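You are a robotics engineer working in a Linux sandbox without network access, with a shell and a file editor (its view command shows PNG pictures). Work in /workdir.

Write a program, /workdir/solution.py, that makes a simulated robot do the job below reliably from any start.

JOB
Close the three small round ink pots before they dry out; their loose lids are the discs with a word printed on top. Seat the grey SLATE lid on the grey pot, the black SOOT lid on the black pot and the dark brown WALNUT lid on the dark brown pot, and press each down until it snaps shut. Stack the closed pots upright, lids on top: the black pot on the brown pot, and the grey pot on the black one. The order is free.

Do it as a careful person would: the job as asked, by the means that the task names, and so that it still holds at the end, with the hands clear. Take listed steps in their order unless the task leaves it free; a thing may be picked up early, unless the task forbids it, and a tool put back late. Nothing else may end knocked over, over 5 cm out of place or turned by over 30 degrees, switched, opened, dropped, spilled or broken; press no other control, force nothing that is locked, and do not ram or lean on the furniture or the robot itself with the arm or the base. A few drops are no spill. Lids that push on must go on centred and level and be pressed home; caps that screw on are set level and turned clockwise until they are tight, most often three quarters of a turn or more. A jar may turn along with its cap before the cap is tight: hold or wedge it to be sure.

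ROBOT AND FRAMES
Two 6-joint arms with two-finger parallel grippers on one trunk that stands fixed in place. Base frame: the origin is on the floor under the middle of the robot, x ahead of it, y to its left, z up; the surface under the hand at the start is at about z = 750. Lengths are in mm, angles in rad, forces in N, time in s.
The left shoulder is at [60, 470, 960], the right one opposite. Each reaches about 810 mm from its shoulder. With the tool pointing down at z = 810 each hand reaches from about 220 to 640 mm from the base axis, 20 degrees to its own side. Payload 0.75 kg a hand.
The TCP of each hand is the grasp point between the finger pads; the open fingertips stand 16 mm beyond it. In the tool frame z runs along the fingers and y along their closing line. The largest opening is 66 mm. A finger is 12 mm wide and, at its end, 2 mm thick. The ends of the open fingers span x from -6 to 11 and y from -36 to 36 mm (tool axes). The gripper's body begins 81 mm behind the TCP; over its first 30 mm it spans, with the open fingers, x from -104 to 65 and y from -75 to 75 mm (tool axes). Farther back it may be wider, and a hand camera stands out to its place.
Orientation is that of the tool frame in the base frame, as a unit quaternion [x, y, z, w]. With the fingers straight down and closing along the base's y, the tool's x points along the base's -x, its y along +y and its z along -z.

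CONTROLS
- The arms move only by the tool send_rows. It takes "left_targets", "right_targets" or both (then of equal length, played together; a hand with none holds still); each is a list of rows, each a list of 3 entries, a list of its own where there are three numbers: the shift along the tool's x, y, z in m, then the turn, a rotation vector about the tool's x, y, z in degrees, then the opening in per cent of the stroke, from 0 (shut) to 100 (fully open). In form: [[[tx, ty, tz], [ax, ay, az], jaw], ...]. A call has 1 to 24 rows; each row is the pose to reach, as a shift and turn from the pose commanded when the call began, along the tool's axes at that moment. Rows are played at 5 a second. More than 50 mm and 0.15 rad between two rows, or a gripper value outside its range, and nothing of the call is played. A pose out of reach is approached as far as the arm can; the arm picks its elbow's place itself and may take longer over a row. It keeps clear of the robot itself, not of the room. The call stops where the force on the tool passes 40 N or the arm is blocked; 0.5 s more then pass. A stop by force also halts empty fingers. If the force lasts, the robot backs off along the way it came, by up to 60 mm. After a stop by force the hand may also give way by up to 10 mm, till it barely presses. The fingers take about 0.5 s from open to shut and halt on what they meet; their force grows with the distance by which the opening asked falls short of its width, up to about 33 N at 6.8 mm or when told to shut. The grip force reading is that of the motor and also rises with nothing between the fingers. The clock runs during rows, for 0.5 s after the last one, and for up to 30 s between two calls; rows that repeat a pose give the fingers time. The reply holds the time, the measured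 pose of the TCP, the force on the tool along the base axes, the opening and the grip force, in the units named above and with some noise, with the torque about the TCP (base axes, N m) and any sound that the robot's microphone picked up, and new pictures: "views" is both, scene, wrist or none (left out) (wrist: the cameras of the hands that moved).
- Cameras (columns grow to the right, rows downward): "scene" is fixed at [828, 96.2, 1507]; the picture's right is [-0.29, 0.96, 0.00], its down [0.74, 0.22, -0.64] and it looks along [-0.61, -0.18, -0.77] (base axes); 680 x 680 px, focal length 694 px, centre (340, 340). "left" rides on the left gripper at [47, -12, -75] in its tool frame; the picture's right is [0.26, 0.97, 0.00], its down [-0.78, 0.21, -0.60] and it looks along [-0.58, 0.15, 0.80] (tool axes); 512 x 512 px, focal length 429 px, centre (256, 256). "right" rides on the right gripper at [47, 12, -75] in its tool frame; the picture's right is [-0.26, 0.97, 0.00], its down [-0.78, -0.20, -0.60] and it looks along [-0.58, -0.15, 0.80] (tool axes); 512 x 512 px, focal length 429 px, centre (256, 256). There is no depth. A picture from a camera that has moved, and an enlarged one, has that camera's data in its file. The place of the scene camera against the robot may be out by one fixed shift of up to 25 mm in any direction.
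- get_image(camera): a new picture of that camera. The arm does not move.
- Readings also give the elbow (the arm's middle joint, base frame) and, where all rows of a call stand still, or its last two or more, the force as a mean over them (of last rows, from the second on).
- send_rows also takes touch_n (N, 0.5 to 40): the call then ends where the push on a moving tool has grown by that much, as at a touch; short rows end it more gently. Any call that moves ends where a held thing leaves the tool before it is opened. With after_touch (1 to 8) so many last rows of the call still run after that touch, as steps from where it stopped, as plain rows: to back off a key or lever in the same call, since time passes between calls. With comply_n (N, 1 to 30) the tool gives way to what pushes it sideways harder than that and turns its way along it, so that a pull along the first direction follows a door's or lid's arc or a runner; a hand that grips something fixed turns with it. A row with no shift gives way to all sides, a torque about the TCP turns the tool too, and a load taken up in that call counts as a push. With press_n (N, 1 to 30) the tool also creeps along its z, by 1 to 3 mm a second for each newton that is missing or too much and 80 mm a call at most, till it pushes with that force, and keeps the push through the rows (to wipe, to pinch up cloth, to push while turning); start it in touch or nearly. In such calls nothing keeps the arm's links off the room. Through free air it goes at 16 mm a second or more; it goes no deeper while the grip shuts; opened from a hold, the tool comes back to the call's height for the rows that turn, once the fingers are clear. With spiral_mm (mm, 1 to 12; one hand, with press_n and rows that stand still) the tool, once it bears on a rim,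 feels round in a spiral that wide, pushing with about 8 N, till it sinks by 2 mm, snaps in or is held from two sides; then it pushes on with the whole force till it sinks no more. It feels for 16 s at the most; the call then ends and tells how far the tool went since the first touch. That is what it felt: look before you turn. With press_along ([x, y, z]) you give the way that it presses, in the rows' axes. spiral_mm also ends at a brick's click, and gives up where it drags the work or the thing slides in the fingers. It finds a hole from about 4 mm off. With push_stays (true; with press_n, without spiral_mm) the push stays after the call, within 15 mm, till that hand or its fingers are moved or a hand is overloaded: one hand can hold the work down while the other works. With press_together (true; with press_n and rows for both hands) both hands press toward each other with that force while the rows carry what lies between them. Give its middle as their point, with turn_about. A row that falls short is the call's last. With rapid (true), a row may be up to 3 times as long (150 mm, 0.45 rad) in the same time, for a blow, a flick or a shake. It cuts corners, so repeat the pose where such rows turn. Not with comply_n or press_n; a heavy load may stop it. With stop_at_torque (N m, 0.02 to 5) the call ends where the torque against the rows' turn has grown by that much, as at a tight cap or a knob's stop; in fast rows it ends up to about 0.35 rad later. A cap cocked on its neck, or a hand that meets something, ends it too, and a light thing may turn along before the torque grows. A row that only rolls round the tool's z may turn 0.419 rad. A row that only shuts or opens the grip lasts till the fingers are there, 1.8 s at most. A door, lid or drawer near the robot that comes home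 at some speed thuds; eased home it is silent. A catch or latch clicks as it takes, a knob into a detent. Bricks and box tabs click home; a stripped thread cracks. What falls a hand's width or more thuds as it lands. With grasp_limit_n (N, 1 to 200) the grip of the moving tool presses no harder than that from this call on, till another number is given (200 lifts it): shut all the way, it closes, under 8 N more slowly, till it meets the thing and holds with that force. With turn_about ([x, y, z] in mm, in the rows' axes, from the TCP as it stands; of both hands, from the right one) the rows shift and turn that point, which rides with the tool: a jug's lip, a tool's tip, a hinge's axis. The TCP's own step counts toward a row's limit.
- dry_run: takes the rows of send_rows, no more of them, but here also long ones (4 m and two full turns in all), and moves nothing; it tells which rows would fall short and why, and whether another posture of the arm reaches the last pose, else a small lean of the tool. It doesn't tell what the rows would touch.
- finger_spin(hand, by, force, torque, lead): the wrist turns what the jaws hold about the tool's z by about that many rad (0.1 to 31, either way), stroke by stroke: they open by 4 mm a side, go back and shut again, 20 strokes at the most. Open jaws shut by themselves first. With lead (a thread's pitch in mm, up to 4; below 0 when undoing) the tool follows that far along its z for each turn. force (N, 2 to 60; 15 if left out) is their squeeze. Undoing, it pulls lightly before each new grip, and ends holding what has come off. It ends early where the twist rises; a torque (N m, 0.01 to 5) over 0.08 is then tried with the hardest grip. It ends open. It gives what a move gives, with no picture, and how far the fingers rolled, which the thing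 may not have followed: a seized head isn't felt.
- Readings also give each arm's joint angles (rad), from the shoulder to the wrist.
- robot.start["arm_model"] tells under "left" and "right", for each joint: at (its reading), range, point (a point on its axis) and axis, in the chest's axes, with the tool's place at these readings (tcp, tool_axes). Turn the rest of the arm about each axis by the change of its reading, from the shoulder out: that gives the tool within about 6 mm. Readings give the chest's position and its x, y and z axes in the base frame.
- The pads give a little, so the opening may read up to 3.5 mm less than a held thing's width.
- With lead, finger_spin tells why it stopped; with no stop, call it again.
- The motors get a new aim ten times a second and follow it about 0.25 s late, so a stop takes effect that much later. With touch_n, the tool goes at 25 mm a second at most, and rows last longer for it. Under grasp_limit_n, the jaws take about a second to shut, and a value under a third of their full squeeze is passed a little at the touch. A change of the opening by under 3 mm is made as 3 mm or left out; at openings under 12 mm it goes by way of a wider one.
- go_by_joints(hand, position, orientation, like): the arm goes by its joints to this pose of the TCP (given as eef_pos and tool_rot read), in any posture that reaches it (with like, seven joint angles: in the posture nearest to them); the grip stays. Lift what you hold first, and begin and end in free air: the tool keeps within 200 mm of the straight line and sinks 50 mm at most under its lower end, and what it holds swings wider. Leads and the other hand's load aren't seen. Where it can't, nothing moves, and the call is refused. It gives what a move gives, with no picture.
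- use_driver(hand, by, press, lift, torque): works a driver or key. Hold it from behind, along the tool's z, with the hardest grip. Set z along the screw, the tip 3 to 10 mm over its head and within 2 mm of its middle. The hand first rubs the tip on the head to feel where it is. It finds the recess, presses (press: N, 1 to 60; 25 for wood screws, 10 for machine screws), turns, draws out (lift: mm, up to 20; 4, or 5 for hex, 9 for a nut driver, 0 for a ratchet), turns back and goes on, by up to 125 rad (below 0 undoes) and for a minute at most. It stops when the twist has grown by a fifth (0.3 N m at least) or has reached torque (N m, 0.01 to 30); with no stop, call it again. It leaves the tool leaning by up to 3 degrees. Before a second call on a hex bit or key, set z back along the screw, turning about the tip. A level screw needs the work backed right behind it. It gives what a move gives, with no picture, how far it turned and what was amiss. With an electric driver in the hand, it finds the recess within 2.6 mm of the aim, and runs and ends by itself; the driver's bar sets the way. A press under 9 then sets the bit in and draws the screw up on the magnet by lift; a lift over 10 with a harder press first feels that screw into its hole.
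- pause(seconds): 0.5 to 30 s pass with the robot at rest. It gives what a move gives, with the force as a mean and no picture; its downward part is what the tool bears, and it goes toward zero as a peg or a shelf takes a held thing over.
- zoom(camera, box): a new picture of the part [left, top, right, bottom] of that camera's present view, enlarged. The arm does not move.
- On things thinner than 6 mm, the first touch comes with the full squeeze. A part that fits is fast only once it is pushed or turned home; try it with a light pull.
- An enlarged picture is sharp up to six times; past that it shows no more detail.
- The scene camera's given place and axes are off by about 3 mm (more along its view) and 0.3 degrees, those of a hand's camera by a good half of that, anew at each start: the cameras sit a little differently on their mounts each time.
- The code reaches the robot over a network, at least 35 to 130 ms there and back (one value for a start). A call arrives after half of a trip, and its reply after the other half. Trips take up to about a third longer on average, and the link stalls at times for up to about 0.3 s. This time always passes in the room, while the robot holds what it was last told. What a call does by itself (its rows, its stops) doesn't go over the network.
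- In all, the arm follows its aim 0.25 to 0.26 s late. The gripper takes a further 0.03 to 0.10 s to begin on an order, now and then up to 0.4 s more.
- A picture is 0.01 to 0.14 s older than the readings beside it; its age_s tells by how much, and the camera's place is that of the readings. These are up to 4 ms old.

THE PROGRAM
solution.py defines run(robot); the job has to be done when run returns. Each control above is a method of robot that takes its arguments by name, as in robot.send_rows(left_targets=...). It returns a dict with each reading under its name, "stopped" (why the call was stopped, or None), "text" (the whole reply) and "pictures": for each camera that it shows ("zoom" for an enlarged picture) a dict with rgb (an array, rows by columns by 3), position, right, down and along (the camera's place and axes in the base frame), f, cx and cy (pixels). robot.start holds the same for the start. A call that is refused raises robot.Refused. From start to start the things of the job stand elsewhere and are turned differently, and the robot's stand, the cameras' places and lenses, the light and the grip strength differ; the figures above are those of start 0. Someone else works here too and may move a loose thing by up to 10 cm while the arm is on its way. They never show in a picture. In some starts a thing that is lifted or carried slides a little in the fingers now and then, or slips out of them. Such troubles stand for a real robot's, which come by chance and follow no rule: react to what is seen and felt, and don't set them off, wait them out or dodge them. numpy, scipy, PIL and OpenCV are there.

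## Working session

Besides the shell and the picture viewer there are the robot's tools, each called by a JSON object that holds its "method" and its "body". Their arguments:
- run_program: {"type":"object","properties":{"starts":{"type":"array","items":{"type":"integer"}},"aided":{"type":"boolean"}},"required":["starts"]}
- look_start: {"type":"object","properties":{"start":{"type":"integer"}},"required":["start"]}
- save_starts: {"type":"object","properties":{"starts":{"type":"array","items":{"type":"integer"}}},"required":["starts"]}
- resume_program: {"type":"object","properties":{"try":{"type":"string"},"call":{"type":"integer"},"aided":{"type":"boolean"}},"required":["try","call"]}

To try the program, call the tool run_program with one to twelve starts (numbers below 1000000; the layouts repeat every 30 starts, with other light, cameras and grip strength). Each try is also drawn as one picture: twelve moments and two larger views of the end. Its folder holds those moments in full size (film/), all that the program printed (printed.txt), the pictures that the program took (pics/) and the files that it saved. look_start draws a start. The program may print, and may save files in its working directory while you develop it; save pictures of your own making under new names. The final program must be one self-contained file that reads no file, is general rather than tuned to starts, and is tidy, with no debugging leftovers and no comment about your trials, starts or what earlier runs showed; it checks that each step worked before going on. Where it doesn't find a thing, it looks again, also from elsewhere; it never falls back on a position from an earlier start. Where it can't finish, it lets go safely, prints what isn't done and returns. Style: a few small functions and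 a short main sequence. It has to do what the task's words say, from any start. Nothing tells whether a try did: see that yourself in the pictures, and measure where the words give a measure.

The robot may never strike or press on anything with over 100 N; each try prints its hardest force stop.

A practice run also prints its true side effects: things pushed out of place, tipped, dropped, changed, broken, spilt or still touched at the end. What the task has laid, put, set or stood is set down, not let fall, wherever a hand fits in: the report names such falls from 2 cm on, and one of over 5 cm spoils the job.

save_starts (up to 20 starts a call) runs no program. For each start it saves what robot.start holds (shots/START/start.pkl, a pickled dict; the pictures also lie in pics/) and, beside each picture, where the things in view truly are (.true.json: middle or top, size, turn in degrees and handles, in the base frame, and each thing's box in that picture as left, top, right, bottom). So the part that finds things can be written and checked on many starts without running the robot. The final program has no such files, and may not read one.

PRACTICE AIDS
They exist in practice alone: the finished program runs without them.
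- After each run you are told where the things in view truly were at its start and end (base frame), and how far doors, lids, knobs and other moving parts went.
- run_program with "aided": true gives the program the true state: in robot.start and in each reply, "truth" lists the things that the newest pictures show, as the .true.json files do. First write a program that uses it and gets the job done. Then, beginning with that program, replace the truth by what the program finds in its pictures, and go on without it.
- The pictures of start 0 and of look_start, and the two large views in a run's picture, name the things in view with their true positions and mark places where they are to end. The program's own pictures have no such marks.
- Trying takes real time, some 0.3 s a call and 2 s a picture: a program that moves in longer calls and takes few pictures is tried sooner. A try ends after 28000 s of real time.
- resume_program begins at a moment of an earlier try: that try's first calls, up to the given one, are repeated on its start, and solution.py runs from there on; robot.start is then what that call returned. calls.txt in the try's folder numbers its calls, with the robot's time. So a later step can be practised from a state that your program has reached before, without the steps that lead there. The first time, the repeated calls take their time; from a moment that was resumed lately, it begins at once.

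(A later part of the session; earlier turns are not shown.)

View /workdir/runs/005_start2/looks.png

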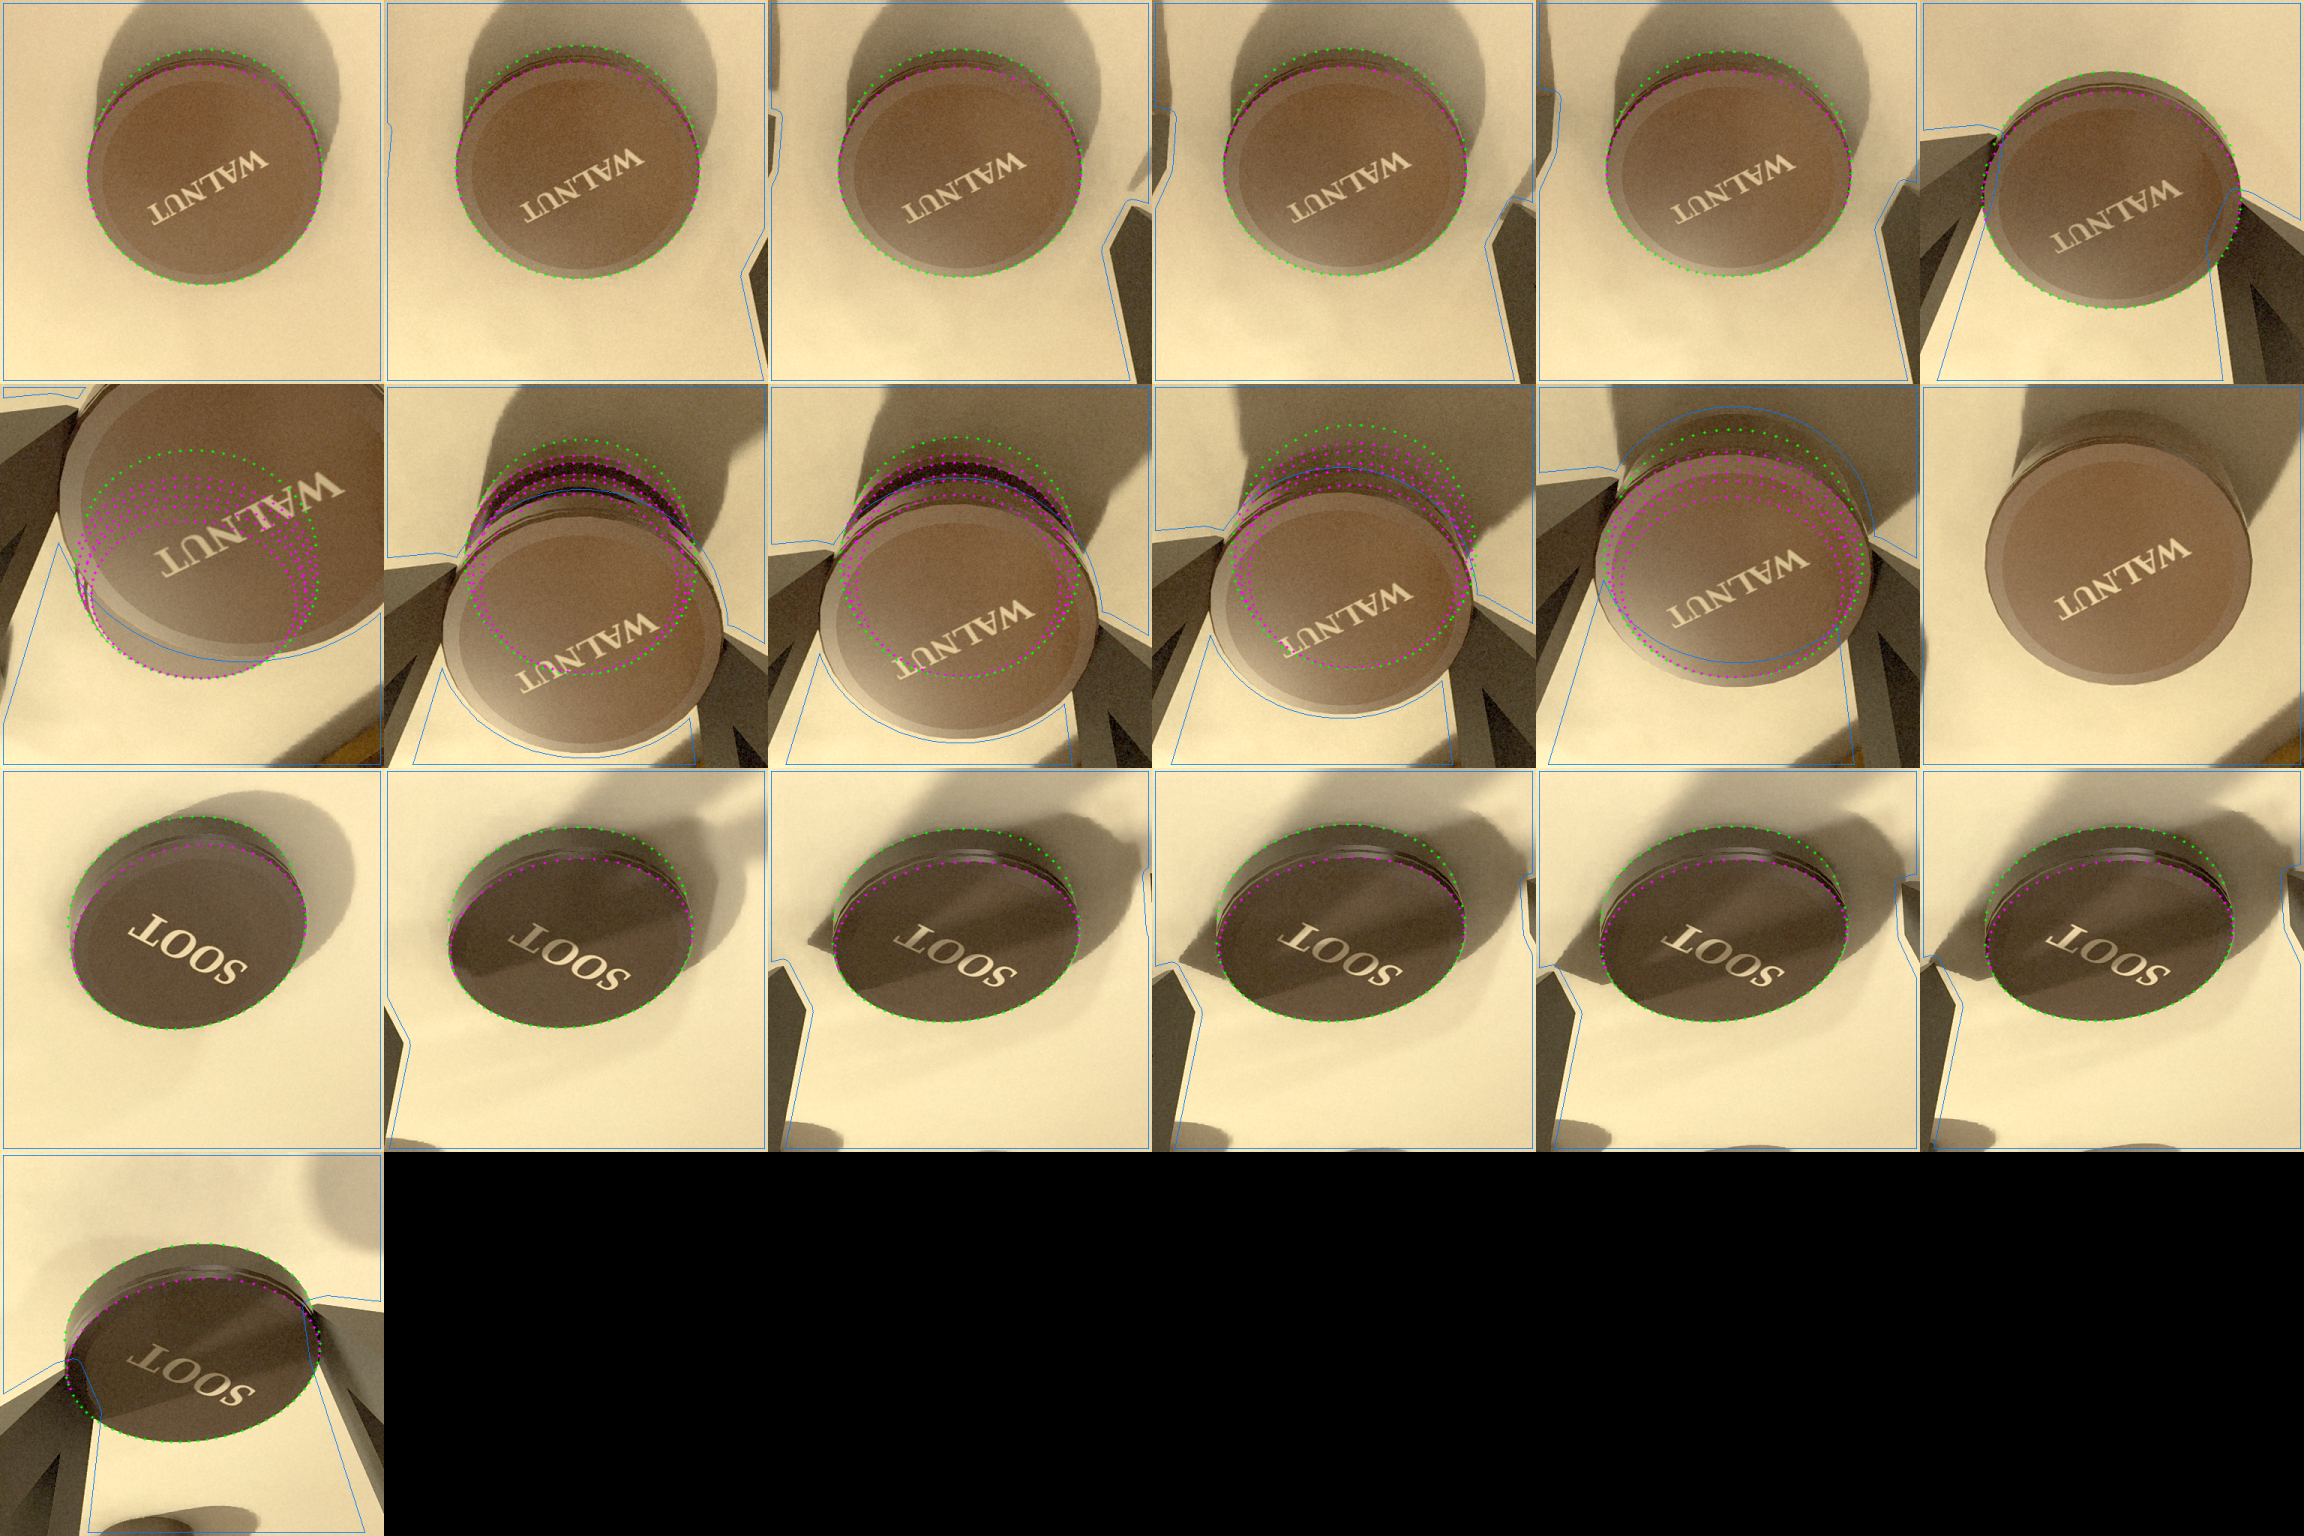

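```bash
cd /workdir; ls; ls dev runs; cat dev/vis.py
```

```text
dev
pics
runs
shots
solution.py
start0
dev:
__pycache__
a1.py
a2.py
a3.py
a4.py
a5.py
a6.py
a7.py
a8.py
a9.py
arm.py
arm0.py
b1.py
b2.py
crop.py
dbg.py
exp1.py
kin.py
m.png
m2.png
mm.py
mont.py
summ.py
vis.py
vis0.py

runs:
003_start0
004_start17
004_start2
004_start5
005_start2
import cv2
import numpy as np
from scipy.ndimage import maximum_filter, maximum_filter1d
from scipy.spatial.transform import Rotation

UP = np.array([0.0, 0.0, 1.0])
TABLE = 750.0
RNG = np.random.default_rng(0)


def unit(v):
    return v / np.linalg.norm(v, axis=-1, keepdims=True)


def turn(rotvec):
    return Rotation.from_rotvec(rotvec).as_matrix()


def pot_profile(r, h):
    return np.array([(r - .4, 0), (r, 1), (r, h - 6.2), (r - .8, h - 5.1), (r - 2.25, h - 4.2),
                     (r - 2.25, h - 1.6), (r - 3.1, h - .6), (r - 3.9, h)])


def lid_profile(r):
    return np.array([(r - .2, 0), (r, 1), (r, 5), (r - .1, 6), (r - .45, 7)])


class View:
    """A picture with its camera's place; 'tones' holds brightness and two hues that shadows leave alone."""

    def __init__(self, picture, eye, axes):
        self.eye, self.axes = np.asarray(eye, float), axes
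        self.f, self.centre = picture["f"], np.array([picture["cx"], picture["cy"]]) - 0.5
        self.rgb = picture["rgb"].astype(np.float32)
        r, g, b = np.moveaxis(self.rgb / (np.median(self.rgb[::4, ::4], axis=(0, 1)) + 5), 2, 0)
        self.tones = cv2.GaussianBlur(np.dstack([(r + g + b) / 3, 2 * (r - g), 2 * (b - g)]), (0, 0), 1.0)
        self.free = np.zeros(g.shape, np.uint8)
        self.free[4:-4, 4:-4] = 1

    def pixels(self, points):
        local = (points - self.eye) @ self.axes
        return self.centre + self.f * local[..., :2] / np.maximum(local[..., 2:], 1)

    def scale(self, point):
        return self.f / ((point - self.eye) @ self.axes[:, 2])

    def hide(self, points, margin=1.0):
        hull = cv2.convexHull(np.clip(self.pixels(points), -9e3, 9e3).astype(np.int32))
        cv2.fillConvexPoly(self.free, hull, 0)
        cv2.polylines(self.free, [hull], True, 0, int(2 * margin * self.scale(points[0])) + 1)


def sample(image, pixels):
    pixels = pixels.astype(np.float32)
    return cv2.remap(image, pixels[..., 0], pixels[..., 1], cv2.INTER_LINEAR)


def rings(profile, base, up, count=72):
    across = unit(np.cross([0, 1, 0], up))
    angle = np.linspace(0, 2 * np.pi, count, endpoint=False)
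    out = np.outer(np.cos(angle), across) + np.outer(np.sin(angle), np.cross(up, across))
    return base + profile[:, 0, None, None] * out + profile[:, 1, None, None] * up, out


def visible_edges(profile, base, up, eye):
    """Points on the corners of a turned body that the eye sees, their tangents and their weights."""
    points, out = rings(profile, base, up)
    ray = eye - points
    side = np.diff(np.vstack([[0, profile[0, 1]], profile, [0, profile[-1, 1]]]), axis=0)
    normal = side[:, 1, None, None] * out - side[:, 0, None, None] * up
    below, above = (ray * normal[:-1]).sum(-1) > 0, (ray * normal[1:]).sum(-1) > 0
    reach = (profile[:, 1, None, None] - profile[:, 1, None]) / (ray @ up)
    hit = points + reach[..., None] * ray - base - profile[:, 1, None, None, None] * up
    through = np.linalg.norm(hit, axis=-1) < profile[:, 0, None, None] - 0.02
    seen = (below | above) & ~(through & (reach > 0)).any(0)
    outline = (below != above) & ~(through & (reach < 0)).any(0)
    bend = np.abs(np.diff(np.arctan2(side[:, 1], side[:, 0])))[:, None]
    seen &= outline | ((bend > 0.3) & (profile[:, 1:] > profile[0, 1] + 2))
    return points[seen], np.broadcast_to(np.cross(up, out), points.shape)[seen], np.where(outline, 1, 0.4)[seen]


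def edge_scan(view, points, tangents, width):
    """Edge strength across each point's edge, and how a shift of the point moves it that way."""
    at = view.pixels(points)
    along = unit(view.pixels(points + 0.1 * tangents) - at)
    across = along[:, ::-1] * [1, -1]
    steps = np.arange(-width - 1, width + 1.1, 0.5)
    lines = at[:, None] + steps[:, None] * across[:, None]
    tones = np.mean([sample(view.tones, lines + k * along[:, None]) for k in (-4, -2, 0, 2, 4)], axis=0)
    strength = np.linalg.norm(tones[:, 4:] - tones[:, :-4], axis=2)
    free = -maximum_filter1d(-sample(view.free, lines).astype(int), 9, axis=1)[:, 2:-2]
    strength = np.maximum(strength - np.median(strength), 0)
    moves = np.stack([((view.pixels(points + 0.01 * e) - at) * across).sum(1) / 0.01 for e in np.eye(3)], 1)
    return strength, free, moves


def align(view, edges, width, jacobian, precision, pull, tries):
    """The small motion that lays a model's edges on the picture's, its precision, and the share that fits."""
    points, tangents, weight = edges
    strength, free, moves = edge_scan(view, points, tangents, width)
    J = jacobian(points, moves)
    peak = (strength == maximum_filter1d(strength, 7, axis=1)) * free * strength / (strength + 0.04)
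    peak[:, [0, -1]] = 0
    row, col = np.nonzero(peak > 0.1)
    if len(row) < 20:
        return np.zeros(len(pull)), precision, 0.0, 0.0
    a, b, c = (strength[row, col + k] for k in (-1, 0, 1))
    offset = (col + 0.5 * (a - c) / np.minimum(a - 2 * b + c, -1e-6)) / 2 - width
    worth = peak[row, col] * weight[row]
    steps = np.arange(peak.shape[1]) / 2 - width
    table = np.zeros_like(peak)
    np.maximum.at(table, row, worth[:, None] * np.exp(-0.5 * ((steps - offset[:, None]) / 1.2) ** 2))

    def merit(x):
        cols = np.clip(np.rint((x @ J.T + width) * 2).astype(int), 0, len(steps) - 1)
        cost = np.einsum("ni,ij,nj->n", x - pull, precision, x - pull)
        return table[np.arange(len(J)), cols].sum(1) - 0.5 * cost

    def polish(x):
        for spread in (1.5, 1.0, 1.0, 0.8):
            w = worth * np.exp(-0.5 * ((offset - J[row] @ x) / spread) ** 2)
            H = J[row].T @ (J[row] * w[:, None]) + precision
            x = np.linalg.solve(H, J[row].T @ (w * offset) + precision @ pull)
        return x, H

    seeds = np.zeros((1, len(pull)))
    if tries:
        draw = RNG.choice(len(row), (tries, len(pull)), p=worth ** 3 / (worth ** 3).sum())
        Jd = J[row[draw]]
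        rhs = np.einsum("nki,nk->ni", Jd, offset[draw]) + precision @ pull
        drawn = np.linalg.solve(np.einsum("nki,nkj->nij", Jd, Jd) + precision, rhs[..., None])[..., 0]
        seeds = np.vstack([seeds, pull, drawn[np.argsort(-merit(drawn))[:12]]])
    fits = [polish(x) for x in seeds]
    merits = merit(np.array([x for x, _ in fits]))
    x, H = fits[merits.argmax()]
    in_view = weight @ free[:, len(steps) // 2]
    return x, H, merits.max() / max(in_view, 15), in_view / weight.sum()


def fit_body(view, profile, base, up, spread, tilt_spread, search=5.0):
    """Place and axis of a turned body near (base, up); spread is how far each may be off (mm, rad)."""
    precision = np.diag(1 / np.r_[np.broadcast_to(spread, 3), tilt_spread, tilt_spread] ** 2)
    base0, up0 = base, up
    for reach, tries in ((search, 3000), (min(search, 2), 1500), (0.7, 0), (0.7, 0)):
        x, H, score, share = align(
            view, visible_edges(profile, base, up, view.eye), int(reach * view.scale(base)) + 3,
            lambda points, moves: np.c_[moves, np.cross(points - base, moves)[:, :2]],
            precision, np.r_[base0 - base, np.cross(up, up0)[:2]], tries)
        base, up = base + x[:3], turn(np.r_[x[3:], 0]) @ up
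    return base, up, score, share, H


def round_spots(view, radius, low, high, corner, size, grid=1.5):
    """Where upright cylinders between two heights may stand in a patch of the table, best first."""
    pad = int(radius / grid) + 2
    xs, ys = (c + grid * np.arange(-pad, int(s / grid) + pad) for c, s in zip(corner, size))
    X, Y = np.meshgrid(xs, ys, indexing="ij")
    blur = max(0.1, 0.6 * grid * view.scale(np.array([xs.mean(), ys.mean(), low])) - 1)
    tones = cv2.GaussianBlur(view.tones, (0, 0), blur)
    slopes = []
    for z in (low, high):
        pixels = view.pixels(np.dstack([X, Y, np.full_like(X, z)]))
        flat = sample(tones, pixels)
        free = cv2.erode(sample(view.free, pixels), np.ones((3, 3)))[..., None]
        gx, gy = (cv2.Sobel(flat, -1, 1 - k, k, scale=0.125) * free for k in (1, 0))
        slopes.append(((gx * gx - gy * gy).sum(2), 2 * (gx * gy).sum(2)))
    inner = np.s_[pad:-pad, pad:-pad]
    votes = 0
    for angle in np.linspace(0, 2 * np.pi, 36, endpoint=False):
        c, s = np.cos(angle), np.sin(angle)
        i, j = pad + round(radius * c / grid), pad + round(radius * s / grid)
        part = np.s_[i:i - 2 * pad, j:j - 2 * pad]
        foot, top = (np.sqrt(np.maximum(a[part] * (c * c - s * s) + b[part] * 2 * c * s, 0)) for a, b in slopes)
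        edge = np.where((view.eye[0] - X[inner]) * c + (view.eye[1] - Y[inner]) * s > 0, foot, top)
        votes = votes + edge / (edge + 0.04) / 36
    peaks = np.argwhere((votes == maximum_filter(votes, int(30 / grid))) & (votes > 0.25))
    return sorted(((votes[i, j], np.array([X[inner][i, j], Y[inner][i, j], low])) for i, j in peaks), key=lambda p: -p[0])
```

```bash
cd /workdir; cat dev/arm.py; cat dev/exp1.py; cat dev/dbg.py; cat dev/mm.py
```

```text
from vis import *

JOINTS = [0, 1, 3, 4, 5, 6]
STIFFNESS = np.array([43, 265, 227, 10, 37, 10]) * 1e3
PLAY = np.array([[-2, -24, -7, -3, -4, -2], [2, 12, 7, 3, 4, 2]]) * 1e-3
TIP = 16.0
FINGER_EDGES = (((7, 0, 15.9), (-1, 0, 16.2)), ((-2.2, 0, 13), (-4.65, 0, -15)), ((8.05, 4, 14), (9.9, 13, 0)),
                ((7, 0, 16), (-1, 0, 16)), ((-2.57, 0, 13), (-8.48, 0, -15)), ((8.05, 4, 14), (10.2, 13, 0)))
FINGER_HULL = np.array([(8, 0, 16), (8, 3, 16), (-2.3, 0, 16), (-13, 0, -40), (-13, 30, -40), (16, 36, -38), (22, 0, -40)])
LOG = []
def note(*a):
    LOG.append(' '.join(str(np.round(x, 2)) if isinstance(x, (float, np.ndarray)) else str(x) for x in a))


def rotvec(rot):
    return Rotation.from_matrix(rot).as_rotvec()


def tool_frame(yaw, lean):
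    return turn([0, 0, yaw]) @ turn([0, -lean, 0]) @ np.diag([-1.0, 1.0, -1.0])


def between(a, b, mm, rad):
    """Evenly spaced poses after a up to b."""
    twist = rotvec(b[1] @ a[1].T)
    count = int(max(np.linalg.norm(b[0] - a[0]) / mm, np.linalg.norm(twist) / rad)) + 1
    return [(a[0] + t * (b[0] - a[0]), turn(t * twist) @ a[1]) for t in np.arange(1, count + 1) / count]


class Hand:
    def __init__(self, robot, side):
        self.robot, self.side, self.sign = robot, side, 1 if side == "left" else -1
        model, chest = robot.start["arm_model"][side], np.array(robot.start["chest position"])
        self.q0 = np.array(model["at"])[JOINTS]
        self.pivots = np.array(model["point"])[JOINTS] + chest
        self.axes = unit(np.array(model["axis"])[JOINTS])
        self.home = np.array(model["tcp"]) + chest, Rotation.from_matrix(np.transpose(model["tool_axes"])).as_matrix()
        self.skew, self.skew_spread = np.eye(3), 0.06
        self.play, self.jaw = PLAY.copy(), 100.0
        self.read(robot.start)
        self.command, self.lead = (self.pos, self.rot), np.zeros(6)
        s = self.sign
        self.eye = np.array([47.2, -12.4 * s, -75.2])
        self.optics = Rotation.from_matrix(np.transpose(
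            [[.2562 * s, .9666, 0], [-.7759, .2054 * s, -.5965], [-.5766, .1531 * s, .8026]])).as_matrix()
        self.held = None

    def forward(self, q):
        rot, shift, axes, pivots = np.eye(3), np.zeros(3), [], []
        for axis, pivot, step in zip(self.axes, self.pivots, turn(self.axes * (q - self.q0)[:, None])):
            axes.append(rot @ axis)
            pivots.append(rot @ pivot + shift)
            shift, rot = shift + rot @ (pivot - step @ pivot), rot @ step
        pos = rot @ self.home[0] + shift
        return pos, rot @ self.home[1], np.c_[np.cross(axes, pos - np.array(pivots)), axes].T

    def inverse(self, pos, rot, q):
        weights = np.array([1, 1, 1, 200, 200, 200])
        for _ in range(40):
            at, facing, J = self.forward(q)
            miss, J = weights * np.r_[pos - at, rotvec(rot @ facing.T)], weights[:, None] * J
            if np.abs(miss).max() < 0.01:
                break
            step = np.linalg.solve(J.T @ J + 10 * np.eye(6), J.T @ miss)
            q = q + step / max(1, np.abs(step).max() / 0.3)
        return q

    def read(self, reply):
        self.reply = reply
        self.pos = np.array(reply[self.side + "_eef_pos"])
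        self.read_rot = Rotation.from_quat(reply[self.side + "_tool_rot"]).as_matrix()
        self.q = self.inverse(self.pos, self.read_rot, np.array(reply[self.side + "_joint angles"])[JOINTS])
        self.opening = reply[self.side + "_opening"]
        self.force = np.array(reply[self.side + "_ft_force"])

    @property
    def rot(self):
        return self.read_rot @ self.skew

    def send(self, joint_path, settle=2):
        poses = [self.command]
        for q in joint_path:
            poses += between(poses[-1], self.forward(q)[:2], 48, 0.145)
        poses = poses[1:] + poses[-1:] * settle
        for first in range(0, len(poses), 24):
            (at, facing), part = self.command, poses[first:first + 24]
            rows = [[((p - at) @ facing / 1000).tolist(), np.degrees(rotvec(facing.T @ r)).tolist(), self.jaw] for p, r in part]
            self.read(self.robot.send_rows(**{self.side + "_targets": rows}))
            self.command = part[-1]
            if self.reply["stopped"]:
                note('STOP', self.reply["stopped"])
            snd = [l for l in self.reply['text'].split('\n') if not l.startswith(('left', 'right', 'chest', 'clock'))]
            if snd: note('TEXT', snd)

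    def move(self, *poses, pace=30, learn=True):
        """Goes through the poses, leading each joint by the lag that its friction causes."""
        q, path, last = self.q, [], (self.pos, self.rot)
        way = np.zeros(6, int)
        for goal in poses:
            for pos, rot in between(last, goal, pace, 0.12):
                new = self.inverse(pos, rot @ self.skew.T, q)
                way = np.where(np.abs(new - q) > 8e-4, np.sign(new - q), way).astype(int)
                self.lead = np.where(way == 0, self.lead, np.where(way > 0, self.play[1], self.play[0]))
                q = new
                path.append(q + self.lead)
            last = goal
        q_before = self.q
        self.send(path)
        if learn:
            lag = path[-1] - self.q
            for j in np.nonzero(way)[0]:
                k = int(way[j] > 0)
                self.play[k, j] = np.clip(lag[j], PLAY[k, j] - 0.012, PLAY[k, j] + 0.012)
        note('move', self.side, self.reply['clock'], 'to', last[0], 'err', self.pos - last[0], 'dq', ((q - q_before) * 1e3).round(), 'lag', ((path[-1] - self.q) * 1e3).round(), 'F', self.force)

    def grip(self, width):
        self.jaw = float(np.clip(width / 0.66, 0, 100))
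        self.send([], settle=4)

    def press(self, newtons):
        torque = self.forward(self.q)[2][:3].T @ (-newtons * UP)
        way = np.clip(torque / STIFFNESS / 0.005, -1, 1)
        self.lead = np.abs(way) * np.where(way > 0, PLAY[1], PLAY[0])
        self.send([self.q + self.lead + torque / STIFFNESS])

    def view(self, picture):
        view = View(picture, self.pos + self.rot @ self.eye, self.rot @ self.optics)
        for side in (-1, 1):
            view.hide(self.pos + ((FINGER_HULL + [0, self.opening / 2, 0]) * [1, side, 1]) @ self.rot.T)
        return view

    def close_up(self, point, radius=34):
        local = (point - self.pos - self.rot @ self.eye) @ self.rot @ self.optics
        half = np.clip(429 * radius / local[2] * np.linalg.norm(local) / local[2], 43, 256)
        middle = np.clip(256 + 429 * local[:2] / local[2], half, 512 - half)
        box = np.rint(np.r_[middle - half, middle + half]).astype(int).tolist()
        self.picture = self.robot.zoom(camera=self.side, box=box)["pictures"]["zoom"]
        return self.view(self.picture)

    def find_fingers(self, picture):
        """Puts the camera where it has to be for the open fingertips to look as they do."""
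        ends = (np.array(FINGER_EDGES) + [0, self.opening / 2, 0])
        ends[:, :, 1] *= np.repeat([-self.sign, self.sign], 3)[:, None]
        points = np.linspace(ends[:, 0], ends[:, 1], 10).reshape(-1, 3)
        edges = points, np.tile(unit(ends[:, 1] - ends[:, 0]), (10, 1)), np.ones(60)
        for width, tries in ((25, 1500), (4, 0), (4, 0)):
            shift, _, score, _ = align(View(picture, self.eye, self.optics), edges, width, lambda _, moves: moves,
                                       np.eye(3) / 3 ** 2, np.zeros(3), tries)
            self.eye = self.eye - shift
        note('fingers', self.side, self.eye, score)
        return score > 0.5
from arm import *
from dbg import SHAPE, draw, sheet
import pickle
np.set_printoptions(precision=2, suppress=True, linewidth=200)
IMS=[];DATA=[]
def T(h,n):
    for t in h.reply.get('truth',[]):
        if t['name']==n: return t['centre'],t['tilt'],t['foot_top_z']
def see(h,n,base,spread,search=5,level=True,tilt=None):
    v=h.close_up(base+[0,0,8])
    if h.held is not None:
        hn,hb,hu=h.held
        b,u,q,sh,H=fit_body(v,SHAPE[hn],h.pos+h.rot@hb,h.rot@hu,1,.02,2)
        v0=v.free.copy()
        v.hide(rings(SHAPE[hn],h.pos+h.rot@hb,h.rot@hu)[0].reshape(-1,3),.7)
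        note('  held',(b-h.pos)@h.rot,np.degrees(u@h.rot),q,sh)
    if search>5:
        base=round_spots(v,21,base[2]-3,base[2]+SHAPE[n][-1,1]-5,base[:2]-20,(40,40))[0][1]
    b,u,q,sh,H=fit_body(v,SHAPE[n],base,UP,spread,tilt or h.skew_spread,min(search,5))
    note('  see',n,b,np.degrees(u[:2]),q,sh,'sd',np.sqrt(np.diag(np.linalg.inv(H)))*[1,1,1,57,57])
    IMS.append(draw(v,[(SHAPE[n],b,u)],384)); DATA.append(dict(n=n,pic=h.picture,eye=v.eye,axes=v.axes,free=v.free,b=b,u=u,held=h.held,pos=h.pos,rot=h.rot,side=h.side))
    if level:
        fix=turn(np.cross(u,UP)); b=h.pos+fix@(b-h.pos); h.skew=h.read_rot.T@fix@h.rot; h.skew_spread=0.015
    return b
def posture(h,c):
    d=c[:2]-h.pivots[0][:2]; return np.arctan2(d[1],d[0]),np.arcsin(np.clip((np.linalg.norm(d)-560)/200,0,1))
def pick(h,n,base,yaw,lean,height):
    R=tool_frame(yaw,lean); G=np.array([3+3*np.sin(lean),0,TIP]); up=np.array([0,0,height+(7.8-G[0])*np.sin(lean)])
    goal=lambda back:(base+up-R@G-back*R[:,2],R)
    h.move((np.r_[h.pos[:2],max(h.pos[2],850)],h.rot),(goal(45)[0]+[0,0,30],R),goal(45)); base=see(h,n,base,8,20)
    h.move(goal(15)); base=see(h,n,base,3)
    h.move(goal(4)); base=see(h,n,base,2)
    for k in range(4):
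        h.move(goal(0)); base=see(h,n,base,2); e=h.pos-goal(0)[0]; note('  miss',e)
        if abs(e[2])<.6 and np.linalg.norm(e[:2])<1.5: break
    hb,hu=(base-h.pos)@h.rot,UP@h.rot
    h.grip(0); note('grip',h.opening,h.reply[h.side+'_finger_force'],T(h,n),'before',hb,np.degrees(hu))
    hb[1]=0
    h.move((h.pos+[0,0,35],R)); v=h.close_up(h.pos+h.rot@hb)
    b,u,q,sh,H=fit_body(v,SHAPE[n],h.pos+h.rot@hb,h.rot@hu,2,.05)
    IMS.append(draw(v,[(SHAPE[n],b,u)],384)); DATA.append(dict(n=n,pic=h.picture,eye=v.eye,axes=v.axes,free=v.free,b=b,u=u,held=None,pos=h.pos,rot=h.rot,side=h.side))
    h.held=n,(b-h.pos)@h.rot,u@h.rot; note('held',h.held[1],np.degrees(h.held[2]),q,sh,h.opening,T(h,n))
def seat(h,n,base,yaw,lean,off):
    hn,hb,hu=h.held; R=tool_frame(yaw,lean); R=turn(np.cross(R@hu,UP))@R; top=SHAPE[n][-1,1]
    goal=lambda z,back=0:(base+off+[0,0,top+z]-R@hb+back*R[:,0]*[1,1,0],R)
    h.move(goal(20,35)); base=see(h,n,base,8,20)
    h.move(goal(10)); base=see(h,n,base,(3,3,2),level=False,tilt=.005)
    for k in range(4):
        h.move(goal(3)); base=see(h,n,base,(2,2,1.5),level=False,tilt=.005); e=h.pos+h.rot@hb-(base+off+[0,0,top+3]); note('  miss',e,T(h,hn),T(h,n))
        if np.linalg.norm(e[:2])<.6: break
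    for z in (0,-2,-4,-6,-8):
        h.move(goal(z),learn=False); note('z',z,h.pos+h.rot@hb-base,T(h,hn),T(h,n))
    see(h,n,base,(2,2,1.5),level=False,tilt=.005)
    for F in (5,10,15,20,25,30):
        h.press(F); note('press',F,h.pos+h.rot@hb-base,h.force,T(h,hn),T(h,n))
    see(h,n,base,(2,2,3),level=False,tilt=.005)
    h.move((h.pos,h.rot),learn=False); h.lead*=0; h.send([h.q]); h.grip(56); h.held=None; h.move((h.pos-40*R[:,2],R)); note('end',T(h,hn),T(h,n)); h.grip(66)
    v=h.close_up(base+[0,0,8]); IMS.append(draw(v,[],384)); DATA.append(dict(n=n+' closed',pic=h.picture,eye=v.eye,axes=v.axes,free=v.free,b=base,u=UP,held=None,pos=h.pos,rot=h.rot,side=h.side))
def main(robot,offs):
    P={t['name']:np.r_[t['centre'][:2],750.] for t in robot.start['truth'] if 'ink' in t['name']}
    H={s:Hand(robot,s) for s in ('left','right')}
    park=lambda h:h.move((np.r_[h.pos[:2],max(h.pos[2],900)],h.rot),(np.array([330,470.*h.sign,950]),tool_frame(0,0)),pace=40)
    try:
        for s,h in H.items(): h.find_fingers(robot.start['pictures'][s])
        park(H['right'])
        for (s,c),off in zip((('left','walnut'),('right','soot'),('right','slate')),offs):
            h=H[s]; p,l=P[c+' ink pot'],P[c+' ink pot lid']; lean=max(posture(h,p)[1],posture(h,l)[1]); note('=====',c,np.degrees(lean),off)
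            pick(h,c+' ink pot lid',l,posture(h,l)[0],lean,1.0); seat(h,c+' ink pot',p,posture(h,p)[0],lean,np.array(off))
            if s=='left': park(h)
    finally:
        open('log.txt','w').write('\n'.join(LOG)); sheet(IMS,6,'looks.png'); pickle.dump(DATA,open('data.pkl','wb'))
import numpy as np, cv2, pickle, json
from vis import *
np.set_printoptions(precision=2, suppress=True, linewidth=170)
def axes_of(p): return Rotation.from_matrix(np.array([p['right'],p['down'],p['along']]).T).as_matrix()
def mk(p,like=None):
    l=like or p; return View(p,l['position'],axes_of(l))
def draw(v,items,size=None):
    im=(255*(v.rgb/max(120,np.percentile(v.rgb,99))).clip(0,1)**.6).astype(np.uint8).copy()
    cs,_=cv2.findContours(v.free.copy(),cv2.RETR_LIST,cv2.CHAIN_APPROX_SIMPLE); cv2.drawContours(im,cs,-1,(0,120,255),1)
    for prof,b,u in items:
        P,T,w=visible_edges(prof,b,u,v.eye)
        for q,ww in zip(v.pixels(P),w): cv2.circle(im,tuple(np.rint(np.clip(q,-2000,2000)*8).astype(int)),10,(0,255,0) if ww==1 else (255,0,255),-1,cv2.LINE_AA,3)
    return cv2.resize(im,(size,size),interpolation=cv2.INTER_AREA) if size else im
def sheet(ims,cols,path='/workdir/dev/m.png'):
    ims=list(ims)
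    while len(ims)%cols: ims.append(ims[0]*0)
    cv2.imwrite(path,np.vstack([np.hstack(ims[i:i+cols]) for i in range(0,len(ims),cols)])[:,:,::-1])
def truth(s):
    T={}
    for c in ['scene','left','right']:
        for t in json.load(open(f'/workdir/shots/{s}/pics/000_{c}.true.json'))['things']: T.setdefault(t['name'],t)
    return T
SHAPE={'walnut ink pot':pot_profile(21.4,15.6),'soot ink pot':pot_profile(21.4,18),'slate ink pot':pot_profile(20.4,14),'walnut ink pot lid':lid_profile(22.15),'soot ink pot lid':lid_profile(22.15),'slate ink pot lid':lid_profile(21.15)}
import sys, cv2, numpy as np
# usage: mm.py out cols size gamma files...
out,cols,size,g=sys.argv[1],int(sys.argv[2]),int(sys.argv[3]),float(sys.argv[4])
ims=[]
for f in sys.argv[5:]:
    im=cv2.imread(f); im=(255*(im/255.)**g).astype(np.uint8)
    im=cv2.resize(im,(size,size),interpolation=cv2.INTER_AREA if im.shape[0]>size else cv2.INTER_CUBIC)
    cv2.putText(im,f.split('/')[-1][:-4],(4,16),0,0.5,(0,255,255),1); ims.append(im)
while len(ims)%cols: ims.append(ims[0]*0)
cv2.imwrite(out,np.vstack([np.hstack(ims[i:i+cols]) for i in range(0,len(ims),cols)]))
```

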